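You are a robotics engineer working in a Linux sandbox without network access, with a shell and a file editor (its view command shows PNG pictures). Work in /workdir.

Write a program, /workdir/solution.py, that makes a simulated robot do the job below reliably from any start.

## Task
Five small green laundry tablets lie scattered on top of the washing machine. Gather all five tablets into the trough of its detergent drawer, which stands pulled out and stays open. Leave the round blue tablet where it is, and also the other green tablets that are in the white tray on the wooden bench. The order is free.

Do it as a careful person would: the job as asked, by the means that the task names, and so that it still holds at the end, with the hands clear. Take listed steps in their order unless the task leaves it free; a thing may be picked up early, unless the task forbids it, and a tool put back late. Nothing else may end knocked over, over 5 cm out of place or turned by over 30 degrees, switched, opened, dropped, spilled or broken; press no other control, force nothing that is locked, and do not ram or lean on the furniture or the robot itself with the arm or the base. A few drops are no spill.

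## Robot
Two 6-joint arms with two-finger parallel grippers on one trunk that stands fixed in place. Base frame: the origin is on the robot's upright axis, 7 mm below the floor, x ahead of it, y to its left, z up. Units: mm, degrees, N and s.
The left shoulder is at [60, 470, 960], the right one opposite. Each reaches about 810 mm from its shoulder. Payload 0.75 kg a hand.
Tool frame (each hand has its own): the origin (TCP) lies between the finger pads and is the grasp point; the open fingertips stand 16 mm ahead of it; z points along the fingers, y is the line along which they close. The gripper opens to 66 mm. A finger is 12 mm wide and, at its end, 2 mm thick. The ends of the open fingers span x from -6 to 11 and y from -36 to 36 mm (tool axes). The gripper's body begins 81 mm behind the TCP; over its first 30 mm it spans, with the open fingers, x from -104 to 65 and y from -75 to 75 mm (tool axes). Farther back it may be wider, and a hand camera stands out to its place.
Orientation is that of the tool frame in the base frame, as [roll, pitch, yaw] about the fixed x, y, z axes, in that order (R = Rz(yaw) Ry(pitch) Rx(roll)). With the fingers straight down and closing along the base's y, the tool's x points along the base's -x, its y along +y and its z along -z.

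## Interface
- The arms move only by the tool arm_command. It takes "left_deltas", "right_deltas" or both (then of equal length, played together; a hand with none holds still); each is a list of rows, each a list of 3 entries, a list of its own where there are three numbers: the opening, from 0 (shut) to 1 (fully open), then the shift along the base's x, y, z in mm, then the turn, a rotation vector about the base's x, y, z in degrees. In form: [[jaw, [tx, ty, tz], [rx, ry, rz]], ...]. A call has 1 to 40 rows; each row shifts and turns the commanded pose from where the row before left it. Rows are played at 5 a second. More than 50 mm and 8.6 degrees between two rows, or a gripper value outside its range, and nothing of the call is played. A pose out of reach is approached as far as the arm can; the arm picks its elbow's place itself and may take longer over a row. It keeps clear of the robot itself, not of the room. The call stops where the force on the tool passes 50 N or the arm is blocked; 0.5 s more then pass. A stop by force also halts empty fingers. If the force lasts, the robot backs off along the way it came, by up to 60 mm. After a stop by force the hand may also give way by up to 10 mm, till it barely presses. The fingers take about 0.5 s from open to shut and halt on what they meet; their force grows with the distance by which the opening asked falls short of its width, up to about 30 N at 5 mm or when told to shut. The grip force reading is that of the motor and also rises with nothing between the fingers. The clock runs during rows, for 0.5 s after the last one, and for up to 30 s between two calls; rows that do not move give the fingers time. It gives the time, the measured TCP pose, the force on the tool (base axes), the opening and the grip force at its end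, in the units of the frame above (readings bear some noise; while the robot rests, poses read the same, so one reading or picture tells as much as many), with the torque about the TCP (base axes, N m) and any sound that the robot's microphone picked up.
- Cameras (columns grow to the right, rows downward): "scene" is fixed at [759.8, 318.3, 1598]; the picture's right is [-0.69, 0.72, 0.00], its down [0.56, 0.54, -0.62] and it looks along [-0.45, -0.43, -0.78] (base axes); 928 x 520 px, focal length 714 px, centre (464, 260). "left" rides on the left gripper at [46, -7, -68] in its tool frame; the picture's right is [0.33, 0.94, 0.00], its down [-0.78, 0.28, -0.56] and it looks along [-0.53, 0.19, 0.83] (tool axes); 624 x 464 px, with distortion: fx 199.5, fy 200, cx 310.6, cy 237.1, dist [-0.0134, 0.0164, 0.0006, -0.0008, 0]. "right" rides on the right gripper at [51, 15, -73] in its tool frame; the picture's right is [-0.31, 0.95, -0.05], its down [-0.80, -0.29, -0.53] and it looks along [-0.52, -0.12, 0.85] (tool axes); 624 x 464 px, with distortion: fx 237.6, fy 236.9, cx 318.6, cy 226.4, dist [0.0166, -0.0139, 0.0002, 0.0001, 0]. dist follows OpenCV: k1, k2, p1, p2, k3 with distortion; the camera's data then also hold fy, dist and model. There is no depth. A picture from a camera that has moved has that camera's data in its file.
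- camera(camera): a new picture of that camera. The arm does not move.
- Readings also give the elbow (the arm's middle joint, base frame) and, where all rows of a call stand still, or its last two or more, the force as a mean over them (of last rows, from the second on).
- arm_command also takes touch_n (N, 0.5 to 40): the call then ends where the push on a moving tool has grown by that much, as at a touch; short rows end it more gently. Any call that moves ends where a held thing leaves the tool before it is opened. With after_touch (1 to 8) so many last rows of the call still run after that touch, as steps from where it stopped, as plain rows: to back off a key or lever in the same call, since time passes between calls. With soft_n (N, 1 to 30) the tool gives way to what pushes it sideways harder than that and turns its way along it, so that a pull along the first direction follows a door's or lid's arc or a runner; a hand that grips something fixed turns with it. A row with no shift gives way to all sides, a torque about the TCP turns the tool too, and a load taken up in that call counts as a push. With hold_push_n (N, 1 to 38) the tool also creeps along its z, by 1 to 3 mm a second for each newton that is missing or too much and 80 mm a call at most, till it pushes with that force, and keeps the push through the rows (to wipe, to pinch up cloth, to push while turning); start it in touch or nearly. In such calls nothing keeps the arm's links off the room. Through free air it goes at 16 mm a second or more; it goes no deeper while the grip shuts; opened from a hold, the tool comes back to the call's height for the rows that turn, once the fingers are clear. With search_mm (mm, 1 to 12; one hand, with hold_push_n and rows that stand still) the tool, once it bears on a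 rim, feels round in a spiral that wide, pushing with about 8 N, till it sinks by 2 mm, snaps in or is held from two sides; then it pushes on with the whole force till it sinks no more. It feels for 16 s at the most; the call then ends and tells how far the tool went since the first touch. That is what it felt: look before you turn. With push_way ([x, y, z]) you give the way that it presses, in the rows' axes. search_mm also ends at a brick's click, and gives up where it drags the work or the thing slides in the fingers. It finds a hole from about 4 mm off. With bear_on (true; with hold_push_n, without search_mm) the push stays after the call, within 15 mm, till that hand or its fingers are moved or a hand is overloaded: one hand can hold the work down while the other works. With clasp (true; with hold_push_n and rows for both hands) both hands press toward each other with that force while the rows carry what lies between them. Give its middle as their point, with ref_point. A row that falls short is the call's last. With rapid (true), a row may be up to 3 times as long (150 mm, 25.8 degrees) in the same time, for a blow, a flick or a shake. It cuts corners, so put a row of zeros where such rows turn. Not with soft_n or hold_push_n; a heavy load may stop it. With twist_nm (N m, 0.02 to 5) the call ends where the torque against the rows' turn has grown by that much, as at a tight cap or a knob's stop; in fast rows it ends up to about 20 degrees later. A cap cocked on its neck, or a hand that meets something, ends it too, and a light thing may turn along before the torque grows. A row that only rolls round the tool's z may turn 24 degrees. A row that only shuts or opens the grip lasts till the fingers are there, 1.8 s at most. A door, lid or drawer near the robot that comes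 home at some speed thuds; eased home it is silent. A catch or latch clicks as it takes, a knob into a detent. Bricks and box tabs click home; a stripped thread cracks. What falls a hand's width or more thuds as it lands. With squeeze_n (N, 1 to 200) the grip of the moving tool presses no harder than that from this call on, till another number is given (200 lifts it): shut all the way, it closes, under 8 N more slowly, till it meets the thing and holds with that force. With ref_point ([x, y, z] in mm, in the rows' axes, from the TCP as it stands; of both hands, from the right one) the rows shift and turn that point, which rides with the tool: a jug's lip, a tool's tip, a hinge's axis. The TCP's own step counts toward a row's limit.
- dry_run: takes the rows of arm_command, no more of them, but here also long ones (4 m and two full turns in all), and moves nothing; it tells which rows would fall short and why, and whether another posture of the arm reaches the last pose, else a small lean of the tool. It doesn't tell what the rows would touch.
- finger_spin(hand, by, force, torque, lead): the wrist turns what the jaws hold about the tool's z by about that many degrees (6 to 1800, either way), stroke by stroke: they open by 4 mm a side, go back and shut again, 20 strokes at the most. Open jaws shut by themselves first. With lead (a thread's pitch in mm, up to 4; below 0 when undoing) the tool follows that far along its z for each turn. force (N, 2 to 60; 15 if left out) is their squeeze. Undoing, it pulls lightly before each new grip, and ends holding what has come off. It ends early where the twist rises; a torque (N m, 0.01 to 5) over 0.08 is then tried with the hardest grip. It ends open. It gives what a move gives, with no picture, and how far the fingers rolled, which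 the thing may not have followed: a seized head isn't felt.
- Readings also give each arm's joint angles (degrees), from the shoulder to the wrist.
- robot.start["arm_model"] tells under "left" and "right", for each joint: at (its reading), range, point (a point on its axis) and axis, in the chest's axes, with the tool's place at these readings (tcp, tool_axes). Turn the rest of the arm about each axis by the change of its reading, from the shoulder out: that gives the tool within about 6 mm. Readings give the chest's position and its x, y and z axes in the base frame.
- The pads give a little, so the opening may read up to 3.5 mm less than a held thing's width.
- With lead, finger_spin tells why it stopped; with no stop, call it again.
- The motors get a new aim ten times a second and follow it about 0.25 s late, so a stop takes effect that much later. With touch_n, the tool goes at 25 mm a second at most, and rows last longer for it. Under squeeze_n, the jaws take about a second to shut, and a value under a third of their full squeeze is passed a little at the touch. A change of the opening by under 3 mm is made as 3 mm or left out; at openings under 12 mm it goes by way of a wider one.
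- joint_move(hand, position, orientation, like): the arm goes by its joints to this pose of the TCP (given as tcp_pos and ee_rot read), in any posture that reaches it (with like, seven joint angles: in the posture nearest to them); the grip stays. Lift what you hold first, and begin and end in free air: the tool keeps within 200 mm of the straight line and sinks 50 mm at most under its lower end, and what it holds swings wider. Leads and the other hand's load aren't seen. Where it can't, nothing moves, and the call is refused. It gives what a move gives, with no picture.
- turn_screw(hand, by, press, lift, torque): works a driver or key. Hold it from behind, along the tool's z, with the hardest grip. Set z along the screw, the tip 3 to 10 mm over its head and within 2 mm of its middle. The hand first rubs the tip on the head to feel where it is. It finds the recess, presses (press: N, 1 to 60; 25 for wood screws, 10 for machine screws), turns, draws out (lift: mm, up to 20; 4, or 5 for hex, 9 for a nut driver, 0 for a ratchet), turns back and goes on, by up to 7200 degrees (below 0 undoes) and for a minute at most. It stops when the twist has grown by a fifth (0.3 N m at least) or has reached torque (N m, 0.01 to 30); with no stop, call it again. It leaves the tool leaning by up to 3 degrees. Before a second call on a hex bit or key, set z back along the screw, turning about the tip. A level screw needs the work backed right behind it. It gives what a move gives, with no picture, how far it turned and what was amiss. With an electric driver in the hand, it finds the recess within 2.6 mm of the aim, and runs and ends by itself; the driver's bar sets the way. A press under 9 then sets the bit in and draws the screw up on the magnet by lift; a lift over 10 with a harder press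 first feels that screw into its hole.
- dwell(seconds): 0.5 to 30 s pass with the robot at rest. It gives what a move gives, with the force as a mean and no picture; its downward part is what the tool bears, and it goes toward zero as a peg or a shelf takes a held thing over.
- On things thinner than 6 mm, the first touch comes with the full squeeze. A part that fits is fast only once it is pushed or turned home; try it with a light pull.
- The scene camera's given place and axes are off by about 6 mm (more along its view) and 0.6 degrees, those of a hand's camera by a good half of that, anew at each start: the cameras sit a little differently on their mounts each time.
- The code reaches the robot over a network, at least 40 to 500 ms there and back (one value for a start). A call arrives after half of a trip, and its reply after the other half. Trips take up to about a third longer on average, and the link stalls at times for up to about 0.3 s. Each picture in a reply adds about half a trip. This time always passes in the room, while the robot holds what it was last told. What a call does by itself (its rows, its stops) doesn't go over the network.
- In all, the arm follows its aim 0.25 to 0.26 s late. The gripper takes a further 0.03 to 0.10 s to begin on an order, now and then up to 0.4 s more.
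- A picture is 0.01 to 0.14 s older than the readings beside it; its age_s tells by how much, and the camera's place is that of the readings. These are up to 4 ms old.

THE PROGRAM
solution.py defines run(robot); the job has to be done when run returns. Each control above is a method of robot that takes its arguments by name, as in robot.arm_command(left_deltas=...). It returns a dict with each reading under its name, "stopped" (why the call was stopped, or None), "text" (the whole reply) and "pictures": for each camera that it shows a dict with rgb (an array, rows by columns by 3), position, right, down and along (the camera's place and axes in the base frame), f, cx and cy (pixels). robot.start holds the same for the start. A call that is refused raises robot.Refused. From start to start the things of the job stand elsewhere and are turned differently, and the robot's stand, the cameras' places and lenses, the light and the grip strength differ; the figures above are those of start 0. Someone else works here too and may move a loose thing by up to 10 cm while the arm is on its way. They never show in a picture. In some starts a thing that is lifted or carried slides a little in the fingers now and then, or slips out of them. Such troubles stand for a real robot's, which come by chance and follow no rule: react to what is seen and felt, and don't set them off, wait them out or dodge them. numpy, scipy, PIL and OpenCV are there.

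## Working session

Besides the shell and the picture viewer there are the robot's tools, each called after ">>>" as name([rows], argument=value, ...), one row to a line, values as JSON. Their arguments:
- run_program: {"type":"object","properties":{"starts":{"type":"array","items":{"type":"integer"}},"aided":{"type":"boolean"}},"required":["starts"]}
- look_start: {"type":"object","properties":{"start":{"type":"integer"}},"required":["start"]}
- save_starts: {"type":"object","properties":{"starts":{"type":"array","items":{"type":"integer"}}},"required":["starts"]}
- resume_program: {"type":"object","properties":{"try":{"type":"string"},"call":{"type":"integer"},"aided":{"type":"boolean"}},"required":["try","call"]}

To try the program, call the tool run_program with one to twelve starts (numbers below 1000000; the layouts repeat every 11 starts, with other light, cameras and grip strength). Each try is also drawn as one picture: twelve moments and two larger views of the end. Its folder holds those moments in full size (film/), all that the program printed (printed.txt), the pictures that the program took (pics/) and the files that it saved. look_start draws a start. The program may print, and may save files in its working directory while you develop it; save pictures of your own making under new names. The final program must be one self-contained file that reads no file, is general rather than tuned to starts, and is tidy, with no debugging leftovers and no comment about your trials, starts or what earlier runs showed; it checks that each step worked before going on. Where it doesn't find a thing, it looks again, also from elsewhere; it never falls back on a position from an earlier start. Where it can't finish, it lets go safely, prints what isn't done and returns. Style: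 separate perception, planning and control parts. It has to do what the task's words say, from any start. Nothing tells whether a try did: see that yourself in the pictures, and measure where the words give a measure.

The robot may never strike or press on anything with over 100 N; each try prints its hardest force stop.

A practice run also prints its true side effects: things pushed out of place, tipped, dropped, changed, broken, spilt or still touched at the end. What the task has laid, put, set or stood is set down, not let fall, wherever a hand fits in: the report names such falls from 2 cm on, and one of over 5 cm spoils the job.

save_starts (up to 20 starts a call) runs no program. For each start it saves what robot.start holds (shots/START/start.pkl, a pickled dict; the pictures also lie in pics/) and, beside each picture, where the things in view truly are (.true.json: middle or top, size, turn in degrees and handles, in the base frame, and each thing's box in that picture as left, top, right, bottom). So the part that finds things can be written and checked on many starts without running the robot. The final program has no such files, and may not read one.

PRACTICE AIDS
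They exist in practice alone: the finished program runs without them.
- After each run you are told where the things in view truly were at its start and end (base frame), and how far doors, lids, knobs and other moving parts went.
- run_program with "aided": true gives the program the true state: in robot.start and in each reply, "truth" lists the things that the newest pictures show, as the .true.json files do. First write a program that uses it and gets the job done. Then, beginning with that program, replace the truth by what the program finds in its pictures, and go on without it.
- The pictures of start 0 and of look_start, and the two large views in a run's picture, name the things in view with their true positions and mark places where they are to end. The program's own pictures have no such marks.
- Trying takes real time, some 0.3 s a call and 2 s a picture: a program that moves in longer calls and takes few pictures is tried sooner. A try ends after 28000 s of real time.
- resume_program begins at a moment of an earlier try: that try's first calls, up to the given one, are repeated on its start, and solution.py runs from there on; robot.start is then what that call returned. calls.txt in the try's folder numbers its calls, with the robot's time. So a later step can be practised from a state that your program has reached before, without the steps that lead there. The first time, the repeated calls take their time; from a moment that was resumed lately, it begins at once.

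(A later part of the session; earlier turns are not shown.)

```bash
cd /workdir && wc -l src/*.py && cat src/f_job.py
```

```text
  248 src/a_geometry.py
  409 src/b_pictures.py
  311 src/c_world.py
  182 src/d_planning.py
  120 src/e_control.py
  313 src/f_job.py
 1583 total
# ======================================================================================
# The job
# ======================================================================================

HOVER = 45.0                # the hand looks at a tablet from this far over its grasp
CARRY = 36.0                # a carried tablet is this far over the top
TRAVEL = 65.0               # an empty hand is at least this far over the top
STEEPEST_FOR_DRAWER = 35    # a tablet taken at more of a slant is first moved nearer
TRIES_PER_PLACE, TRIES_IN_ALL = 4, 30


class Job:
    """The arm nearer to the drawer fills it; the other one hands over the tablets beyond its reach."""

    def __init__(self, robot):
        self.robot = robot
        self.arms = [Arm(robot, hand) for hand in HANDS]
        self.world = self.filler = self.helper = None
        self.active = None      # the one arm that is away from its rest
        self.load = None
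        self.surveyed = set()
        self.failures = []      # places where an attempt has failed

    # ---------------------------------------------------------------- moving

    def pose(self, arm):
        return self.world.hand_pose(arm.chain, arm.joints)

    def go(self, arm, *poses, step=24.0, **limits):
        arm.reach([self.world.reading_for(arm.chain, pose) for pose in poses], step, **limits)

    def rise(self, arm):
        pose = self.pose(arm)
        if pose[2, 3] < TRAVEL - 10:
            self.go(arm, shifted(pose, UP * (TRAVEL - pose[2, 3])), step=12.0)

    def rest(self):
        """Draw the active arm back to its own side, high over the work."""
        if self.active:
            self.rise(self.active)
            self.active.reach([plan_rest(self.active.chain)], step=35.0)
            self.active = None

    def use(self, arm):
        """Clear the way for an arm, and see that it has its bearings."""
        if arm is not self.active:
            self.rest()
            arm.swing_to(plan_rest(arm.chain))
            self.active = arm
        if arm not in self.surveyed:
            self.survey(arm)
            self.surveyed.add(arm)

    # ---------------------------------------------------------------- looking

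    def scene_picture(self):
        return Picture(self.robot.camera(camera="scene")["pictures"]["scene"])

    def look(self, arm):
        """Learn from the hand's camera. Gives how well its picture fits, or 0 if it doesn't."""
        picture = arm.picture()
        agreement = self.world.see_from_hand(picture, arm.chain, arm.joints)
        show(self, arm.hand, agreement)  # DEV
        return agreement

    def look_from(self, arm, place, twist):
        arm.jaw = JAW_SPAN
        self.go(arm, plan_look(self.world, arm.chain, place, twist))
        return self.look(arm)

    def find_mount(self, arm):
        """Measure how the camera sits on a hand; its dark fingers have to show against something light."""
        mount = measure_mount(Picture(self.robot.start["pictures"][arm.hand]), arm.stated_mount)
        for inward in (350, 200, 50):
            if mount is None:
                arm.swing_to(plan_rest(arm.chain, inward))
                mount = measure_mount(arm.picture(), arm.stated_mount)
        arm.swing_to(plan_rest(arm.chain))
        return arm.stated_mount if mount is None else mount

    def outlooks(self):
        """Pictures that may show the machine; those from a hand come with the arm's chain and joints."""
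        yield self.scene_picture(), None
        for inward, arm in itertools.product((350, 200, 480), self.arms):
            arm.swing_to(plan_rest(arm.chain, inward))
            taken = [(self.scene_picture(), None), (arm.picture(), (arm.chain, arm.joints))]
            arm.swing_to(plan_rest(arm.chain))
            yield from taken

    def find_machine(self):
        mounts = {arm.hand: self.find_mount(arm) for arm in self.arms}
        for picture, hand in self.outlooks():
            for stand in search_machine(picture):
                world = World(stand, mounts)
                if (world.see_from_hand(picture, *hand) if hand else world.see_scene(picture)) > 0.56:
                    trough = apply(world.machine, (-world.opening / 2, 0, FLOOR))
                    self.filler, self.helper = sorted(self.arms, key=lambda arm: length(arm.chain.shoulder - trough))
                    self.world = world
                    show(self, "scene", 1)  # DEV
                    return True
        return False

    def survey(self, arm):
        """Look at the machine's front from several poses, to learn the errors of an arm's readings."""
        good = 0
        for place, twist in plan_survey(self.world, arm.chain, over_drawer=arm is self.filler):
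            good += self.look_from(arm, place, twist) > 0.48
            if good == 3:
                return
        if not good:
            raise Miss(f"the {arm.hand} hand's camera doesn't find the machine")

    def failures_at(self, tablet):
        return sum(length(tablet.centre - place) < 20 for place in self.failures)

    def waiting(self):
        """The tablets on the top that are still worth a try, in the order in which to try them."""
        tablets = [tablet for tablet in self.world.tablets(False) if self.failures_at(tablet) < TRIES_PER_PLACE]
        return sorted(tablets, key=lambda tablet: length(tablet.centre) + 150 * self.failures_at(tablet))

    def find_again(self, tablet, within):
        """The tablet on the top that now lies nearest to where this one did."""
        near = [other for other in self.world.tablets(False) if length(other.centre - tablet.centre) < within]
        if not near:
            raise Miss("the tablet is no longer where it was")
        return min(near, key=lambda other: length(other.centre - tablet.centre))

    def search(self):
        """Look into the drawer and over the top, till a tablet turns up on it or all show in the drawer."""
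        for place, twist in plan_search(self.world):
            if self.waiting() or self.world.counted >= TABLET_COUNT:
                return
            position = apply(self.world.machine, place)
            arm = self.filler if place[0] < 0 else min(self.arms, key=lambda a: length(a.chain.shoulder - position))
            self.use(arm)
            self.look_from(arm, place, twist)

    # ---------------------------------------------------------------- handling

    def holds(self, arm):
        return self.load is not None and abs(arm.width + 1 - self.load.grasp.width) < 5

    def check_grip(self, arm):
        if not self.holds(arm):
            raise Miss("there is no tablet between the fingers")

    def approach(self, arm, tablet):
        """Hover over a tablet, following it if it has been moved. Gives it as last seen, and its grasp."""
        arm.jaw, near = JAW_SPAN, None
        for _ in range(6):
            tablet = self.find_again(tablet, 120)
            grasp = plan_grasp(self.world, arm.chain, tablet, self.failures_at(tablet), near)
            if grasp is None:
                raise Miss(f"the {arm.hand} hand can't get at the tablet")
            hover = shifted(grasp.pose, UP * HOVER)
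            if near is not None and np.all(length(np.array(difference(hover, near))) < (20, 15)):
                return tablet, grasp
            self.go(arm, hover)
            if not self.look(arm):
                self.surveyed.discard(arm)
                raise Miss(f"the {arm.hand} hand has lost its bearings")
            near = self.pose(arm)
        raise Miss("the tablet's place stays uncertain")

    def pick(self, arm, tablet):
        tablet, grasp = self.approach(arm, tablet)
        log("grasp", arm.hand, grasp.pose, "m", grasp.merit, "w", grasp.width)  # DEV
        arm.jaw = grasp.opening
        self.go(arm, shifted(grasp.pose, UP * 22), step=8.0, tolerance=3.0)
        self.go(arm, grasp.pose, step=6.0, tolerance=2.0, blocked=9.0)
        self.look(arm)
        hand, tablet = self.pose(arm), self.find_again(tablet, 7)
        # The closing fingers centre the tablet and turn it square.
        yaw = heading(tablet.foot[:3, 0])
        foot = inverse(hand) @ upright(*tablet.foot[:3, 3], yaw - wrap(yaw - heading(hand[:3, 1]), 90))
        log("  at", hand, "foot", foot[:3, 3])  # DEV
        foot[1, 3] = 0
        self.load = Load(replace(tablet, foot=foot), grasp)
        arm.set_jaw(0)
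        log("  width", arm.width)  # DEV
        if not self.holds(arm):
            self.load = None
            arm.set_jaw(grasp.opening)
            raise Miss("the fingers didn't close on the tablet")
        self.world.things.remove(tablet)
        self.go(arm, shifted(hand, UP * CARRY), step=10.0)
        self.check_grip(arm)
        self.load.tablet = locate_held(arm.picture(), self.pose(arm), self.world.mounts[arm.hand], self.load.tablet)
        log("  slid", *difference(self.load.tablet.foot, foot))  # DEV

    def set_down(self, arm, way, pose, blocked):
        """Carry the load along a way, lower it to a pose and let go."""
        log("down", arm.hand, pose)  # DEV
        self.go(arm, *way, shifted(pose, UP * 30), step=16.0, tolerance=2.5, blocked=max(blocked, 15.0))
        self.check_grip(arm)
        self.go(arm, pose, step=6.0, blocked=blocked)
        self.check_grip(arm)
        log("  at", self.pose(arm))  # DEV
        foot = self.pose(arm) @ self.load.tablet.foot
        foot = upright(*foot[:2, 3], FLOOR if foot[2, 3] < RIM else 0.0, heading(foot[:3, 0]))
        self.world.things.append(replace(self.load.tablet, foot=foot, blur=8))
        opening, self.load = arm.width + RELEASE_GAP, None
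        arm.set_jaw(opening)
        self.rise(arm)

    def deposit(self, arm):
        pose = plan_deposit(self.world, arm.chain, self.load, max(1, TABLET_COUNT - len(self.world.tablets(True))))
        if pose is None:
            raise Miss("there is no room for the hand in the drawer")
        # The way leads over the top and then along the drawer, never over the floor.
        over = shifted(pose, UP * (CARRY - FLOOR))
        gate = frame((35, 0.5 * over[1, 3], over[2, 3]), over[:3, :3])
        self.set_down(arm, [gate, over], pose, blocked=18.0)

    def relay(self, arm):
        pose = plan_relay(self.world, arm.chain, self.load, self.filler.chain)
        if pose is None:
            raise Miss("there is no free place on the top")
        self.set_down(arm, [shifted(pose, UP * CARRY)], pose, blocked=10.0)

    def choose(self):
        """The next tablet and the arm for it. One that is hemmed in waits till its neighbours are gone."""
        options = []
        for tablet in self.waiting():
            direct, other = (plan_grasp(self.world, arm.chain, tablet) for arm in (self.filler, self.helper))
            if direct and direct.tilt <= STEEPEST_FOR_DRAWER and direct.merit > 0:
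                return tablet, self.filler
            options += [(grasp.merit if grasp else -np.inf, tablet, arm)
                        for grasp, arm in ((direct, self.filler), (other, self.helper))]
            if max(merit for merit, _, _ in options) > 2:
                break
        return max(options, key=lambda option: option[0])[1:]

    def advance(self, arm, tablet):
        """Bring a tablet into the drawer or nearer to it, and look at the result."""
        self.use(arm)
        self.pick(arm, tablet)
        if arm is self.filler and self.load.grasp.tilt <= STEEPEST_FOR_DRAWER + 5:
            self.deposit(arm)
        else:
            self.relay(arm)
        arm.set_jaw(JAW_SPAN)
        self.look(arm)

    def let_go(self, arm):
        """Lift the hand clear; a tablet that it still holds is put back where it was taken."""
        self.rise(arm)
        arm.swing_to(arm.command)
        if self.holds(arm):
            origin = self.load.grasp.pose
            self.set_down(arm, [shifted(origin, UP * CARRY)], origin, blocked=np.inf)
            self.surveyed.discard(arm)
        self.load = None
        arm.set_jaw(JAW_SPAN)

    # ---------------------------------------------------------------- the whole

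    def work(self):
        """Move tablets till none is left that could be moved. After a miss, look how things lie and go on."""
        missed = False
        for _ in range(TRIES_IN_ALL):
            tablet = None
            try:
                if not (self.world or self.find_machine()):
                    return
                if missed and self.active:
                    self.let_go(self.active)
                    self.look(self.active)
                missed = False
                if not self.surveyed:
                    self.use(self.filler)
                self.world.see_scene(self.scene_picture())
                show(self, "scene", 1)  # DEV
                self.search()
                if not self.waiting():
                    return
                tablet, arm = self.choose()
                self.advance(arm, tablet)
            except (Miss, self.robot.Refused) as miss:
                print("A step didn't work:", miss)
                log("Miss", str(miss))  # DEV
                missed = True
                if tablet:
                    self.failures.append(tablet.centre)

    def withdraw(self):
        """End with empty hands, away from the work."""
        for _ in range(3):
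            try:
                if self.load:
                    self.let_go(self.active)
                self.rest()
                return
            except (Miss, self.robot.Refused) as miss:
                print("The hand didn't get clear:", miss)

    def report(self):
        if self.world is None:
            return "Not done: the washing machine's open drawer wasn't found, so no tablet was moved."
        inside, left = max(self.world.counted, len(self.world.tablets(True))), len(self.world.tablets(False))
        if inside >= TABLET_COUNT and not left:
            return "Done: all five tablets lie in the detergent drawer."
        return (f"Not done: {inside} tablets were seen in the drawer, {left} couldn't be taken from the top "
                f"and {max(0, TABLET_COUNT - inside - left)} weren't found.")


def run(robot):
    job = Job(robot)
    try:
        job.work()
    finally:
        job.withdraw()
    print(job.report())
```

```bash
cd /workdir && cat src/e_control.py && cat build.py && cat dev/faults.py
```

```text
# ======================================================================================
# Control
# ======================================================================================

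SQUEEZE = 14.0


class Miss(Exception):
    """A step didn't work, but may be tried again."""


class Arm:
    """Moves one arm along straight lines, making up for the sag and friction of its soft joints."""

    # A joint rests behind its command: by its sag, and by its play against the way it last went.
    SAG = np.array([0.0, 0.2, 0.08, 1.5, 0.5, 0.0])              # degrees per N m
    PLAY = np.array([0.15, 0.56, 0.42, 0.15, 0.2, 0.2])          # degrees
    PLAY_GROWTH = np.array([0.0, 0.087, 0.0, 0.0, 0.0, 0.0])     # degrees per N m

    def __init__(self, robot, hand):
        self.robot, self.hand = robot, hand
        self.chain = Chain(robot.start, hand)
        self.jaw = JAW_SPAN
        self.trim = np.zeros((2, 6))    # what the lag lately differed by, going down and going up
        self.note(robot.start)
        self.stated_mount = inverse(self.reading) @ Picture(robot.start["pictures"][hand]).stated
        self.command = self.reading

    def note(self, reply):
        axes = Rotation.from_euler("xyz", reply[self.hand + "_ee_rot"], degrees=True).as_matrix()
        self.reading = frame(reply[self.hand + "_tcp_pos"], axes)
        self.joints = self.chain.solve(self.reading)
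        self.posture = [float(angle) for angle in reply[self.hand + "_joint angles"]]
        self.width = reply[self.hand + "_gripper_width"]

    def picture(self):
        """A picture from the hand. Its camera's place also tells where the arm has come to rest."""
        picture = Picture(self.robot.camera(camera=self.hand)["pictures"][self.hand])
        self.reading = picture.stated @ inverse(self.stated_mount)
        self.joints = self.chain.solve(self.reading)
        return picture

    def swing_to(self, pose):
        """Go by the joints through free air. This also makes the commanded pose known exactly."""
        angles = Rotation.from_matrix(pose[:3, :3]).as_euler("xyz", degrees=True)
        self.finish(self.robot.joint_move(hand=self.hand, position=pose[:3, 3].tolist(),
                                          orientation=angles.tolist(), like=self.posture), pose)

    def finish(self, reply, command):
        self.note(reply)
        self.command = command
        if reply["stopped"]:
            self.command = self.chain.pose(self.joints + self.lag(self.joints, 0))
            raise Miss(reply["stopped"])

    def play(self, commands):
        """Send commanded poses, one a row, in as few calls as the limits allow."""
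        steps = []
        for start, end in zip([self.command] + commands, commands):
            shift, vector = difference(end, start)
            count = int(max(length(shift) / 48, length(vector) / 8.4)) + 1
            row = [self.jaw / JAW_SPAN, (shift / count).tolist(), (vector / count).tolist()]
            steps += [(row, between(start, end, (k + 1) / count)) for k in range(count)]
        for first in range(0, len(steps), 40):
            rows, poses = zip(*steps[first:first + 40])
            self.finish(self.robot.arm_command(**{self.hand + "_deltas": list(rows)}, squeeze_n=SQUEEZE), poses[-1])

    def set_jaw(self, opening):
        self.jaw = float(np.clip(opening, 0, JAW_SPAN))
        self.play([self.command] * 4)

    def lag(self, joints, ways):
        load = self.chain.load(joints)
        trim = self.trim[0] * (1 - ways) / 2 + self.trim[1] * (1 + ways) / 2
        return ways * (self.PLAY + self.PLAY_GROWTH * np.abs(load)) - self.SAG * load + trim

    def line(self, start, end, step):
        """Poses from start to end, easing in and out; the wrist never twists through its back."""
        twists = [self.chain.twist(pose) + heading(pose[:3, 3] - self.chain.shoulder) for pose in (start, end)]
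        leans = [frame(pose[:3, 3], turn(-UP * twist) @ pose[:3, :3]) for pose, twist in zip((start, end), twists)]
        shift, lean = difference(leans[1], leans[0])
        count = int(max(length(shift) / step, np.hypot(length(lean), twists[1] - twists[0]) / 5.5)) + 2
        poses = []
        for moment in np.arange(1, count + 1) / count:
            share = moment - 0.08 * np.sin(2 * np.pi * moment)
            pose = between(*leans, share)
            twist = twists[0] + share * (twists[1] - twists[0])
            poses.append(self.chain.within_reach(frame(pose[:3, 3], turn(UP * twist) @ pose[:3, :3])))
        return poses

    def move(self, goals, step):
        """Pass through poses, as the arm reads them. Gives the last joint goal and the ways the joints went."""
        path, commands = [self.joints], []
        for start, end in zip([self.reading] + goals, goals):
            path = path[-1:] + [self.chain.solve(pose) for pose in self.line(start, end, step)]
            ways = np.clip(np.diff(path, axis=0) / 0.03, -1, 1)
            ways = np.vstack([ways, ways[-1]])
            commands += [self.chain.pose(joints + self.lag(joints, way)) for joints, way in zip(path, ways)]
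            commands.append(commands[-1])
        self.play(commands)
        return path[-1], ways[-1]

    def reach(self, goals, step, tolerance=np.inf, blocked=30.0):
        """Move through poses, then correct until the hand rests within tolerance of the last.

        A hand that ends farther off than blocked has met something, and isn't pressed on.
        """
        self.trim *= 0.5 if length(difference(goals[-1], self.reading)[0]) > 80 else 0.9
        for _ in range(3):
            wanted, ways = self.move(goals, step)
            miss = length(difference(self.chain.pose(wanted), self.reading)[0])
            log("   miss", self.hand, difference(self.reading, self.chain.pose(wanted))[0], np.round(10 * (self.joints - wanted)), ways)  # DEV
            if miss > blocked:
                raise Miss(f"something is in the {self.hand} hand's way")
            if np.isfinite(tolerance):
                sides = np.array([ways < -0.9, ways > 0.9])
                self.trim = np.clip(self.trim + 0.8 * sides * (wanted - self.joints), -1.2, 1.2)
            if miss < tolerance:
                return
            goals = goals[-1:]
import glob,sys
t='\n\n'.join(open(f).read() for f in sorted(glob.glob('/workdir/src/*.py')))
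if 'final' in sys.argv: t=''.join(l for l in t.splitlines(True) if not l.rstrip().endswith('# DEV'))
else: t+=open('/workdir/dev/hooks.py').read()
compile(t,'s','exec');open('/workdir/solution.py','w').write(t);print(t.count('\n'),'lines')


_KEYS=__KEYS__
_run2=run
def run(robot):
    global plan_deposit,TRIES_IN_ALL,plan_grasp
    k=min(_KEYS,key=lambda k:length(np.array(_KEYS[k])-robot.start['pictures']['scene']['position']));print('scenario',k)
    cnt=[0]
    if k==15:
        ch,ap=Job.choose,Job.approach
        def choose(s):
            t,a=ch(s);cnt[0]+=1
            if cnt[0]==1: t.foot=shifted(t.foot,(-50,80,0))
            if cnt[0]==4: t.foot=shifted(t.foot,(20,-25,0))
            return t,a
        def approach(s,a,t):
            t,g=ap(s,a,t)
            d={2:g.pose[:3,1]*26,6:g.pose[:3,0]*15*(1,1,0)}.get(cnt[0])
            if d is not None: t.foot=shifted(t.foot,d);g.pose=shifted(g.pose,d)
            return t,g
        Job.choose,Job.approach=choose,approach
    if k==25:
        pd=plan_deposit
        def plan_deposit(*a):
            p=pd(*a);cnt[0]+=1
            if cnt[0]==1: p=frame((-90,76,-79),tool_axes(0))
            return p
    if k==17:
        sp=Job.scene_picture;st=dict(robot.start['pictures']['scene']);st['rgb']=np.random.default_rng(0).integers(20,30,st['rgb'].shape)
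        Job.scene_picture=lambda s:Picture(st)
    if k==19:
        plan_deposit=lambda *a:None;TRIES_IN_ALL=2
    if k in (11,12):
        work=Job.work
        def flip(s):
            global plan_grasp
            s.find_machine();a=s.filler;s.use(a);pg=plan_grasp;az=[None]
            def steep(w,c,t,f=0,near=None):
                rad=heading(t.centre-apply(inverse(w.machine),c.shoulder))
                q=min(range(4),key=lambda q:abs(wrap(heading(t.foot[:3,0])+90*q-(rad-80 if az[0] is None else az[0]))));az[0]=heading(t.foot[:3,0])+90*q
                ax=tool_axes(az[0],50);p=t.centre-ax@(2.5,0,9);p[2]=max(p[2],3-(ax@(9,0,TIP))[2]);wd=t.size[1-q%2]
                return Grasp(frame(p,ax),wd+26,wd,50,0)
            plan_grasp=steep
            try:
              for i in range(k-10):
                s.pick(a,s.waiting()[0]);ax=tool_axes(az[0],-32);c=np.vstack([hand_points(40,s.world.mounts[a.hand]),s.load.points])@ax.T
                p=frame((*s.load.grasp.pose[:2,3],1-c[:,2].min()),ax);s.set_down(a,[shifted(p,UP*40)],p,20);a.set_jaw(66);s.look_from(a,(30,0,110),0)
            except Miss as m: print('flip',m);s.let_go(a)
            plan_grasp=pg;s.rest();s.world=None;s.surveyed=set();log('FLIPPED');work(s)
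        Job.work=flip
    _run2(robot)
```

```bash
cd /workdir && cat src/c_world.py && cat src/d_planning.py
```

```text
# ======================================================================================
# Perception: one estimate of the machine, the cameras and the tablets from all pictures
# ======================================================================================

def jacobian_of(function, x):
    here = function(x)
    return here, np.column_stack([(function(x + 0.01 * axis) - here) / 0.01 for axis in np.eye(len(x))])


def robust_fit(residuals, start, spread, rounds):
    """Gauss-Newton steps that discount outliers; the unknowns are zero, give or take their spread.

    Gives the unknowns and their covariance.
    """
    x, prior = np.array(start, float), np.diag(1 / np.square(spread))
    for _ in range(rounds):
        here, jacobian = jacobian_of(residuals, x)
        weighted = jacobian.T / (1 + here ** 2 / 4)
        covariance = np.linalg.inv(weighted @ jacobian + prior)
        x -= covariance @ (weighted @ here + prior @ x)
    return x, covariance


def measure_mount(picture, stated):
    """Correct the stated pose of a camera on its hand by the open fingers that it sees; None if it doesn't."""
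    outline = match_fingers(picture, stated)
    if outline is None:
        return None
    error, _ = robust_fit(lambda x: outline.misfit(picture, stated @ nudge(x), np.eye(4)),
                          np.zeros(6), (2.5, 2.5, 4, 0.25, 0.25, 0.25), 8)
    return stated @ nudge(error)


def locate_held(picture, hand, mount, tablet):
    """A held tablet, given in the tool's frame, after it has slid or tipped between the fingers."""
    colours = Colours(picture, hand @ mount)

    def slid(x):
        return replace(tablet, foot=nudge((x[0], 0, x[1], 0, x[2], 0)) @ tablet.foot)

    slide = np.zeros(3)
    for reach in (10, 6, 3):
        outline = match_outline(picture, colours, mount, slid(slide).body, reach)
        if outline and outline.share > 0.3:
            slide, _ = robust_fit(lambda x: 0.2 * outline.misfit(picture, mount, slid(x).body), slide, (4, 2, 4), 3)
    return slid(slide)


class Alignment:
    """Fits one picture to the machine's edges and the tablets' outlines.

    The unknowns z are the view's error and the opening's, scaled to a spread of 1 by their prior.
    Tablets whose places are known already serve as landmarks that tell parallel edges apart.
    """

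    LINE_ERROR, LANDMARK_ERROR = 0.7, 2.5

    def __init__(self, picture, view, opening, covariance, hidden, known):
        self.picture, self.hidden = picture, hidden
        self.colours = Colours(picture, view)
        self.prior, self.root = (view, opening), np.linalg.cholesky(covariance)
        self.z, self.covariance = np.zeros(7), np.eye(7)
        self.landmarks = [thing.centre for thing in known if thing.blur < 8 and not thing.in_drawer]
        self.things = []
        turn_spread = np.sqrt(np.linalg.eigvalsh(covariance[3:6, 3:6])[-1])
        self.doubt = np.radians(turn_spread) * picture.focal[0] + 0.2 * np.sqrt(np.trace(covariance[:3, :3]))

    def state(self, z=None):
        error = self.root @ (self.z if z is None else z)
        return self.prior[0] @ nudge(error[:6]), self.prior[1] + error[6]

    def run(self, search):
        starts = self.search_views() if search and self.doubt > 3 else [self.z]
        self.z = starts[0]
        if self.landmarks:
            self.find_things()
        self.move_to(max(map(self.descend, starts), key=lambda pair: pair[0])[1])
        self.find_things()
        for sigma in (1.5, 1.2, 1.0):
            self.refine(sigma)

    def descend(self, z):
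        """Fit from one start, coarse to fine. Gives the merit of the result, and the result."""
        self.move_to(z)
        for sigma in (8, 6, 4, 3, 2):
            if sigma < 2 + self.doubt:
                self.refine(sigma)
        self.search_opening()
        self.refine(1.5)
        strays = np.array([length(thing.centre - self.landmark(thing)) for thing in self.things]) / self.LANDMARK_ERROR
        merit = np.sum(self.closeness() - 0.3) + np.nansum(4 / (1 + strays ** 2 / 4)) - 0.5 * self.z @ self.z
        return merit, self.z

    def find_things(self):
        view, opening = self.state()
        self.things = [thing for mask, blue in ((self.colours.green, False), (self.colours.blue, True))
                       for thing in find_things(self.picture, view, mask, opening, blue)]

    def lacks(self, thing):
        """Whether the picture plainly shows the place of a thing to be empty."""
        picture, (view, opening) = self.picture, self.state()
        points = apply(thing.body, lattice((-10, 0, 10), (-8, 0, 8), (TABLET[2] / 2,)))
        pixels, ray = picture.project(view, points), view[:3, 3] - thing.centre
        plain = (picture.holds(pixels, 6) & (picture.sample(picture.shaded, pixels) < 0.1)
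                 & in_sight(view[:3, 3], points, opening))
        coloured = picture.sample(self.colours.blue if thing.blue else self.colours.green, pixels) > 0.5
        near_enough = length(ray) < 300 or not thing.in_drawer
        return near_enough and unit(ray)[2] > 0.35 and np.mean(plain & ~coloured) > 0.6

    def landmark(self, thing):
        """The known place that a thing in the picture corresponds to, or NaN."""
        near = [place for place in self.landmarks if length(place - thing.centre) < 20 + self.doubt]
        return min(near, key=lambda place: length(place - thing.centre), default=np.full(3, np.nan))

    def move_to(self, z, fitted=()):
        """Change the view. Things that aren't among the fitted ones keep their place in the picture."""
        old_view, view, fitted = self.state()[0], self.state(z)[0], dict(fitted)

        def follow(thing):
            place = self.picture.on_plane(view, self.picture.project(old_view, thing.centre), thing.centre[2])[0]
            return replace(thing, foot=shifted(thing.foot, np.nan_to_num(place - thing.centre)))

        self.z, self.things = z, [fitted.get(thing) or follow(thing) for thing in self.things]

    def search_views(self, count=6):
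        """Try views from all over the prior and keep those whose edges and landmarks fall on the picture's."""
        view, opening = self.prior
        maps = np.where(self.hidden > 0, 0, self.picture.edge_maps(7) - 0.25)
        coloured = cv2.GaussianBlur(np.float32(self.colours.green | self.colours.blue), (0, 0), 4)
        edges = machine_edges(12.0)
        points = edges.at(opening)
        keep = in_sight(view[:3, 3], points, opening) & ~(edges.slides & (points[:, 0] > -12))
        points, ways, landmarks = points[keep], edges.ways[keep], np.reshape(self.landmarks, (-1, 3))
        weights = np.minimum(2.0, 350 / length(points - view[:3, 3]))
        random = np.random.default_rng(0)

        def merit(z):
            trial, _ = self.state(z)
            pixels = self.picture.project(trial, points)
            support = self.picture.edge_support(maps, pixels, self.picture.project(trial, points + ways) - pixels)
            hits = self.picture.sample(coloured, self.picture.project(trial, landmarks))
            return np.nansum(weights * support) + 3 * hits.sum() - 0.25 * z @ z

        def around(z, spread, number):
            trials = z + spread * random.normal(size=(number, 7)) * (np.arange(7) < 6)
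            return sorted([z, *trials], key=merit, reverse=True)

        rough = sorted((around(z, 0.5, 60)[0] for z in around(self.z, 1.6, 2500)[:20]), key=merit, reverse=True)
        return [around(z, 0.25, 100)[0] for z in rough[:count]]

    def search_opening(self):
        """The drawer's front has several parallel edges: choose the opening that fits most of them."""
        steps = np.arange(-3.0, 3.01, min(3.0, 1.0 / self.root[6, 6]))
        trials = [np.append(self.z[:6], step) for step in steps]
        self.z = max(trials, key=lambda z: np.sum(self.closeness(z) - 0.3) - 0.5 * z[6] ** 2)

    def closeness(self, z=None):
        """For each point of the edges in view, how well the picture bears it out (0 to 1)."""
        matches = match_edges(self.picture, *self.state(z), 4, self.hidden)
        return np.max(np.sqrt(matches.weights) * np.exp(-matches.offsets ** 2 / 4), axis=1, initial=0)

    def agreement(self, presumed):
        """The mean closeness; with few edges in view it tends to the presumed value."""
        closeness = self.closeness()
        return (closeness.sum() + 25 * presumed) / (len(closeness) + 25) if length(self.z) < 9 else 0.0

    def refine(self, sigma):
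        """Match edges and outlines within about sigma pixels, and move the model onto them."""
        picture, (view, opening) = self.picture, self.state()
        matches = match_edges(picture, view, opening, int(2.5 * sigma) + 1, self.hidden)
        edges = matches.edges
        weights = matches.weights * np.exp(-matches.offsets ** 2 / (2 * sigma ** 2))
        total = weights.sum(axis=1)
        targets = np.sum(weights * matches.offsets, axis=1) / (total + 1e-9)
        trust = (0.4 / sigma) ** 2 * total / (total + 0.15)
        # The points of one rounded edge err together, the more so the nearer it is.
        shared = self.LINE_ERROR * picture.focal[0] / length(edges.at(opening) - view[:3, 3])
        trust /= 1 + np.bincount(edges.lines, trust)[edges.lines] * shared ** 2
        outlines = {thing: match_outline(picture, self.colours, view, thing.body, 2 * min(sigma, 2))
                    for thing in self.things if not (thing.blue or thing.face)}
        outlines = {thing: outline for thing, outline in outlines.items() if outline and outline.share > 0.4}
        landmarks = [self.landmark(thing) for thing in outlines]

        def moved(x):
            return [replace(thing, foot=thing.foot @ upright(dx, dy, 0, yaw))
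                    for thing, (dx, dy, yaw) in zip(outlines, x[7:].reshape(-1, 3))]

        def residuals(x):
            trial, slide = self.state(x[:7])
            across = np.sum((picture.project(trial, edges.at(slide)) - matches.pixels) * matches.normals, axis=1)
            parts = [np.sqrt(trust) * (across - targets)]
            for thing, outline, landmark in zip(moved(x), outlines.values(), landmarks):
                parts.append(0.5 / min(sigma, 2) * outline.misfit(picture, trial, thing.body))
                parts.append((thing.centre - landmark)[:2] / self.LANDMARK_ERROR)
            return np.nan_to_num(np.concatenate(parts))

        x, covariance = robust_fit(residuals, np.append(self.z, np.zeros(3 * len(outlines))),
                                   [1] * 7 + [15] * (3 * len(outlines)), 2)
        self.covariance = covariance[:7, :7]
        self.move_to(x[:7], zip(outlines, moved(x)))


class World:
    """A Kalman filter for the machine's stand and the errors of cameras and joints, and a list of things."""

    STAND, OPENING, SCENE = slice(0, 4), 4, slice(5, 11)
    ARM = {"left": slice(11, 35), "right": slice(35, 59)}
    # Of one arm: joint offsets, their yield under load, a shift and turn of its base, and of its hand.
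    ARM_SPREAD = np.array([0.6, 0.4, 0.4, 2.0, 1.5, 1.5] + [0.04] * 6 + [4] * 3 + [0.6] * 3 + [1.5] * 3 + [0.4] * 3)
    PICTURE_SPREAD = np.array([0.8, 0.8, 0.8, 0.2, 0.2, 0.2, 0.8])

    def __init__(self, stand, mounts):
        x, y, yaw, opening = stand
        self.x = np.append([x, y, TOP_HEIGHT, yaw, opening], np.zeros(54))
        spread = np.concatenate([[15, 15, 9, 1.5, 12], [6, 6, 10, 0.5, 0.5, 0.5], self.ARM_SPREAD, self.ARM_SPREAD])
        self.covariance = np.diag(spread ** 2)
        self.mounts = mounts
        self.things = []
        self.counted = 0        # the most tablets that one picture has shown in the drawer

    @property
    def machine(self):
        return upright(*self.x[self.STAND])

    @property
    def opening(self):
        return self.x[self.OPENING]

    def tablets(self, in_drawer):
        return [thing for thing in self.things if not thing.blue and thing.in_drawer == in_drawer]

    def hand_pose(self, chain, joints, x=None):
        """Where the hand truly is, in the machine's frame, at these joint readings."""
        x = self.x if x is None else x
        errors = x[self.ARM[chain.hand]]
        pose = chain.pose(joints + errors[:6] + errors[6:12] * chain.load(joints))
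        pose = frame(pose[:3, 3] + errors[12:15], turn(errors[15:18]) @ pose[:3, :3])
        return inverse(upright(*x[self.STAND])) @ pose @ nudge(errors[18:])

    def reading_for(self, chain, goal):
        """The pose that the arm has to read for the hand to be at a goal in the machine's frame."""
        reading = self.machine @ goal
        for _ in range(3):
            joints = chain.solve(chain.within_reach(reading))
            reading = chain.pose(joints) @ inverse(self.hand_pose(chain, joints)) @ goal
        return reading

    def see_scene(self, picture):
        def view_at(x):
            return inverse(upright(*x[self.STAND])) @ picture.stated @ nudge(x[self.SCENE])
        hidden = cv2.erode(picture.dark.astype(np.float32), np.ones((7, 7)))
        return self.absorb(picture, view_at, hidden, search=False)

    def see_from_hand(self, picture, chain, joints):
        def view_at(x):
            return self.hand_pose(chain, joints, x) @ self.mounts[chain.hand]
        hidden = cv2.dilate(picture.shaded, np.ones((5, 5)))
        doubt = np.zeros(len(self.x))
        doubt[self.ARM[chain.hand]], doubt[self.OPENING] = self.ARM_SPREAD, 15
        return (self.absorb(picture, view_at, hidden, search=True)
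                or self.absorb(picture, view_at, hidden, search=True, doubt=doubt))

    def absorb(self, picture, view_at, hidden, search, doubt=0.0):
        """Learn from a picture. Gives how well it fits the model, or 0 if it doesn't.

        With doubt, what was learnt before may be overturned, but only by a picture with many edges.
        """
        view = view_at(self.x)

        def measured(x):
            return np.concatenate([*difference(inverse(view) @ view_at(x), np.eye(4)), [x[self.OPENING]]])

        _, jacobian = jacobian_of(measured, self.x)
        covariance = self.covariance + np.eye(len(self.x)) * doubt ** 2
        expected = jacobian @ covariance @ jacobian.T + np.diag(self.PICTURE_SPREAD ** 2)
        fit = Alignment(picture, view, self.opening, expected, hidden, self.things)
        fit.run(search)
        self.fit = fit  # DEV
        agreement = fit.agreement(presumed=-0.3 if np.any(doubt) else 0.65)
        if agreement < 0.4:
            return 0.0
        gain = covariance @ jacobian.T @ np.linalg.inv(fit.root).T
        self.x = self.x + gain @ fit.z
        self.covariance = covariance - gain @ (np.eye(7) - fit.covariance) @ gain.T
        self.remember(fit)
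        return agreement

    def remember(self, fit):
        """Merge what a picture shows into the list, and forget what it shows to be gone."""
        eye = fit.state()[0][:3, 3]
        fresh, unmatched, kept = list(fit.things), list(self.things), []
        self.counted = max(self.counted, sum(thing.in_drawer and not thing.blue for thing in fresh))
        pairs = sorted(itertools.product(unmatched, fresh), key=lambda pair: length(pair[0].centre - pair[1].centre))
        for old, new in pairs:
            same = old.blue == new.blue and length(old.centre - new.centre) < 14 + old.blur + new.blur
            if same and old in unmatched and new in fresh:
                unmatched.remove(old)
                fresh.remove(new)
                kept.append(new if new.blur < old.blur + 3 else old)
        for old in unmatched:
            displaced = any(length(old.centre - other.centre) < 22 for other in kept + fresh)
            if not displaced and not fit.lacks(old):
                kept.append(old)

        def hides_one_below(new):
            """A tablet in the trough that peeps over the top's edge looks like one on that edge."""
            ray = unit(new.centre - eye)
            return not new.in_drawer and new.centre[0] < 40 and any(
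                old.in_drawer and length(np.cross(old.centre - new.centre, ray)) < 25 for old in kept)

        self.things = kept + [new for new in fresh if new.blur < 25 and not hides_one_below(new)]
# ======================================================================================
# Planning: hand poses in the machine's frame
# ======================================================================================

TIP_HEIGHT = 4.0            # of the fingertips over the surface while they grip
RELEASE_GAP = 9.0           # how much the fingers open to let go
AMPLE = 9.0                 # more clearance than this isn't worth anything
TWIST_LIMIT = 140.0
SPOT_PITCHES = (45.0, 37.5)  # ample and tight room for one tablet and the fingers beside it
REAR_CORNER = np.array([[(330, TOP_RIGHT - 100, 0), (TOP_DEPTH, -240, 500)]], float)     # a plant stands here


@dataclass
class Grasp:
    pose: np.ndarray
    opening: float
    width: float
    tilt: float
    merit: float


@dataclass
class Load:
    """A tablet between the fingers, with its foot in the tool's frame, and how it was taken."""
    tablet: Thing
    grasp: Grasp

    @property
    def points(self):
        return apply(self.tablet.foot, lattice((-0.5, 0, 0.5), (-0.5, 0, 0.5), (0, 1)) * self.tablet.size)


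def hand_points(opening, mount):
    """Points on the outside of the fingers, their rail, the housing and the camera, in the tool's frame."""
    sections = np.array([(-73, -28, 28, 31), (-52, -28, 28, 28), (-40, -25, 27, 26), (0, -10, 14, 9), (TIP, -4, 10, 3)])
    parts = []
    for z in np.linspace(-73, TIP, 16):
        low, high, thickness = (np.interp(z, sections[:, 0], column) for column in sections.T[1:])
        parts.append(lattice(np.linspace(low, high, 3), np.array([-1, 1]) * (opening / 2 + thickness), [z]))
    parts.append(lattice((-23, 23), np.linspace(-77, 77, 15), (-73, -92)))
    parts.append(lattice((-112, -95, -78, -60), (-25, 0, 25), (-94, -120)))
    parts.append(apply(mount, 16 * unit(lattice(*[(-1, 0, 1)] * 3)) - (0, 0, 10)))
    return np.vstack(parts)


def clearance(world, points, level, ignore=None):
    """Least distance of each cloud of points from everything but the surface at this level."""
    boxes = machine_boxes(world.opening)
    gaps = [depth_or_gap(np.maximum(low - points, points - high))
            for low, high in (boxes[:-1] if level < RIM else REAR_CORNER)]
    middle = points.reshape(-1, 3).mean(axis=0)
    # Tablets that are in the trough already may be passed more closely.
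    gaps += [thing.gap(points) + 4 * thing.in_drawer for thing in world.things
             if thing is not ignore and length(thing.centre - middle) < 400]
    return np.min(gaps, axis=(0, -1))


def strain(world, chain, positions, axes):
    """Cost of an arm that is nearly stretched or a wrist that is far twisted; endless beyond the limits."""
    shoulder = apply(inverse(world.machine), chain.shoulder)
    slack = chain.span - length(positions + axes @ chain.wrist_in_tool - shoulder)
    away = positions - shoulder
    twist = np.abs(wrap(heading(axes[:, 1]) - 90 - np.degrees(np.arctan2(away[..., 1], away[..., 0]))))
    return np.where((slack < 12) | (twist > TWIST_LIMIT), np.inf, 0.25 * np.maximum(30 - slack, 0) + twist / 100)


def plan_grasp(world, chain, tablet, failures=0, near=None):
    """The best way for this arm to take a tablet from above, or None.

    After failures, its long and its short sides are favoured in turn. near favours a present pose.
    """
    best = None
    for quarter, skew, tilt, spare in itertools.product(range(4), range(-18, 19, 6), range(0, 51, 5), (28, 20, 12)):
        axes = tool_axes(heading(tablet.foot[:3, 0]) + 90 * quarter + skew, tilt)
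        width, breadth = tablet.size[[1, 0] if quarter % 2 == 0 else [0, 1]]
        opening = min(JAW_SPAN, width + spare + breadth * abs(np.radians(skew)) / 2)
        position = tablet.foot[:3, 3] - axes @ (2.5, 0, TIP - 5) * (1, 1, 0)
        position[2] += max(TIP_HEIGHT, tablet.size[2] - 18) - (axes @ (9, 0, TIP))[2]
        cost = (strain(world, chain, position, axes) + 0.1 * tilt + 0.012 * skew ** 2 + 0.2 * (28 - spare)
                + 0.12 * (width - TABLET[1]) + 4 * (failures > 1 and (quarter + failures) % 2 == 0))
        if near is not None:
            cost += min(2.5, 0.05 * length(turn_vector(axes @ near[:3, :3].T)))
        if np.isinf(cost) or (best and AMPLE - cost <= best.merit):
            continue
        hand = hand_points(opening, world.mounts[chain.hand])
        points = position + hand @ axes.T
        gap = min(clearance(world, points, 0.0, tablet), points[hand[:, 2] < -40, 2].min() - 2, AMPLE)
        if gap > -3 and (best is None or gap - cost > best.merit):
            best = Grasp(frame(position, axes), opening, width, tilt, gap - cost)
    return best


def rate_spots(world, chain, load, spots, stances):
    """For each spot the best of the stances (azimuth, tilt, roll, gap below) to set a load down there."""
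    stances = np.array(stances)
    azimuth, slant, roll, gap = np.abs(stances - (0, load.grasp.tilt, 0, 0)).T
    costs = 0.02 * np.abs(wrap(azimuth, 90)) + 0.08 * slant + 0.2 * np.maximum(slant - 25, 0) + 0.14 * roll + 0.4 * gap
    body = np.vstack([hand_points(load.grasp.width + RELEASE_GAP, world.mounts[chain.hand]), load.points])
    merits, poses = np.full(len(spots), -20.0), [None] * len(spots)
    for index in np.argsort(costs):
        *angles, lift = stances[index]
        axes = tool_axes(*angles)
        cloud = body @ axes.T
        positions = spots - (*(axes @ load.tablet.centre)[:2], cloud[:, 2].min() - lift)
        cost = costs[index] + strain(world, chain, positions, axes)
        hopeful = np.flatnonzero(AMPLE - cost > merits)
        if len(hopeful):
            gaps = np.minimum(clearance(world, positions[hopeful, None] + cloud, spots[0, 2]), AMPLE)
            for spot, merit in zip(hopeful, gaps + np.minimum(gaps - 4, 0) - cost[hopeful]):
                if merit > merits[spot]:
                    merits[spot], poses[spot] = merit, frame(positions[spot], axes)
    return merits, poses


def pack(spots, pitch):
    """Indices of spots that leave room for one another, those that crowd the rest least first."""
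    clash = np.abs(spots[:, None] - spots[None]).max(axis=2) < pitch - 0.1
    free, chosen = np.ones(len(spots), bool), []
    while free.any():
        chosen.append(np.where(free, clash[:, free].sum(axis=1), np.inf).argmin())
        free &= ~clash[chosen[-1]]
    return chosen


def plan_deposit(world, chain, load, count):
    """A pose that sets the load down in the trough and leaves room for count tablets in all, or None."""
    front = TROUGH_FRONT - world.opening
    spots = lattice(np.arange(front + 27, min(front + 120, 0), 7.5), np.arange(-45, 46, 7.5), [FLOOR])
    stances = lattice(range(0, 360, 30), (-10, 0, 10, 20, 30), (-12, 0, 12), (0, 7))
    merits, poses = rate_spots(world, chain, load, spots, stances)
    for wanted, pitch in itertools.product(range(count, 0, -1), SPOT_PITCHES):
        for least in np.arange(merits.max(), max(merits.max() - 5.1, -4), -0.5):
            good = np.flatnonzero(merits >= least)
            chosen = good[pack(spots[good], pitch)]
            if len(chosen) >= wanted:
                return poses[chosen[0]]
    # The floor is full: lay the tablet on the others.
    merits, poses = rate_spots(world, chain, load, spots + UP * (TABLET[2] + 1), stances[::2])
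    return poses[merits.argmax()] if merits.max() > -6 else None


def plan_relay(world, chain, load, taker):
    """A pose that sets the load down on a free part of the top that the taker reaches well, or None."""
    spots = lattice(range(45, 260, 15), np.arange(TOP_RIGHT + 70, TOP_LEFT - 50, 15), [0])
    stances = lattice(range(0, 360, 15), sorted({load.grasp.tilt, 15, 25, 35, 45}), [0], [0])
    merits, poses = rate_spots(world, chain, load, spots, stances)
    room = np.min([np.full(len(spots), 55.0)] + [thing.gap(spots) for thing in world.things], axis=0)
    distance = length((apply(world.machine, spots) - taker.shoulder)[:, :2])
    merits += 0.25 * room - 0.08 * np.maximum(distance - 550, 0)
    return max(zip(merits, poses), key=lambda pair: (pair[1] is not None, pair[0]))[1]


def plan_look(world, chain, place, twist):
    """A pose near a place, with the fingers as upright as the arm's reach allows."""
    position = apply(world.machine, place)
    for tilt in range(0, 36, 5):
        pose = frame(position, tool_axes(heading(position - chain.shoulder) + twist, tilt))
        if chain.slack(pose) > 35:
            break
    return inverse(world.machine) @ chain.within_reach(pose, 35.0)


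def plan_survey(world, chain, over_drawer):
    """Places and twists from which a hand's camera sees many of the machine's edges."""
    if over_drawer:
        middle = -world.opening / 2
        views = [((middle, 0, 170), 0), ((middle, 0, 90), 35), ((20, -40, 110), -25)]
    else:
        side = np.clip(apply(inverse(world.machine), chain.shoulder)[1], -220, 0)
        views = [((-50, side, 170), 0), ((-30, side + 50, 100), 25), ((30, side, 110), -30)]
    return views + [((x - 20, y - 30, z + 40), -twist - 15) for (x, y, z), twist in views]


def plan_search(world):
    """Places and twists from which a hand's camera sees all of the trough, and then all of the top."""
    return ([((-world.opening / 2, 0, 80), twist) for twist in (0, 60, -60)]
            + [((x, y, 140), twist) for y in (0, -170, -340) for x, twist in ((30, 25), (150, -25))])


def plan_rest(chain, inward=50.0):
    """A pose high in front of an arm's shoulder; this one is in the base frame."""
    return frame(chain.shoulder + (240, -np.sign(chain.shoulder[1]) * inward, 160), tool_axes(0))
```

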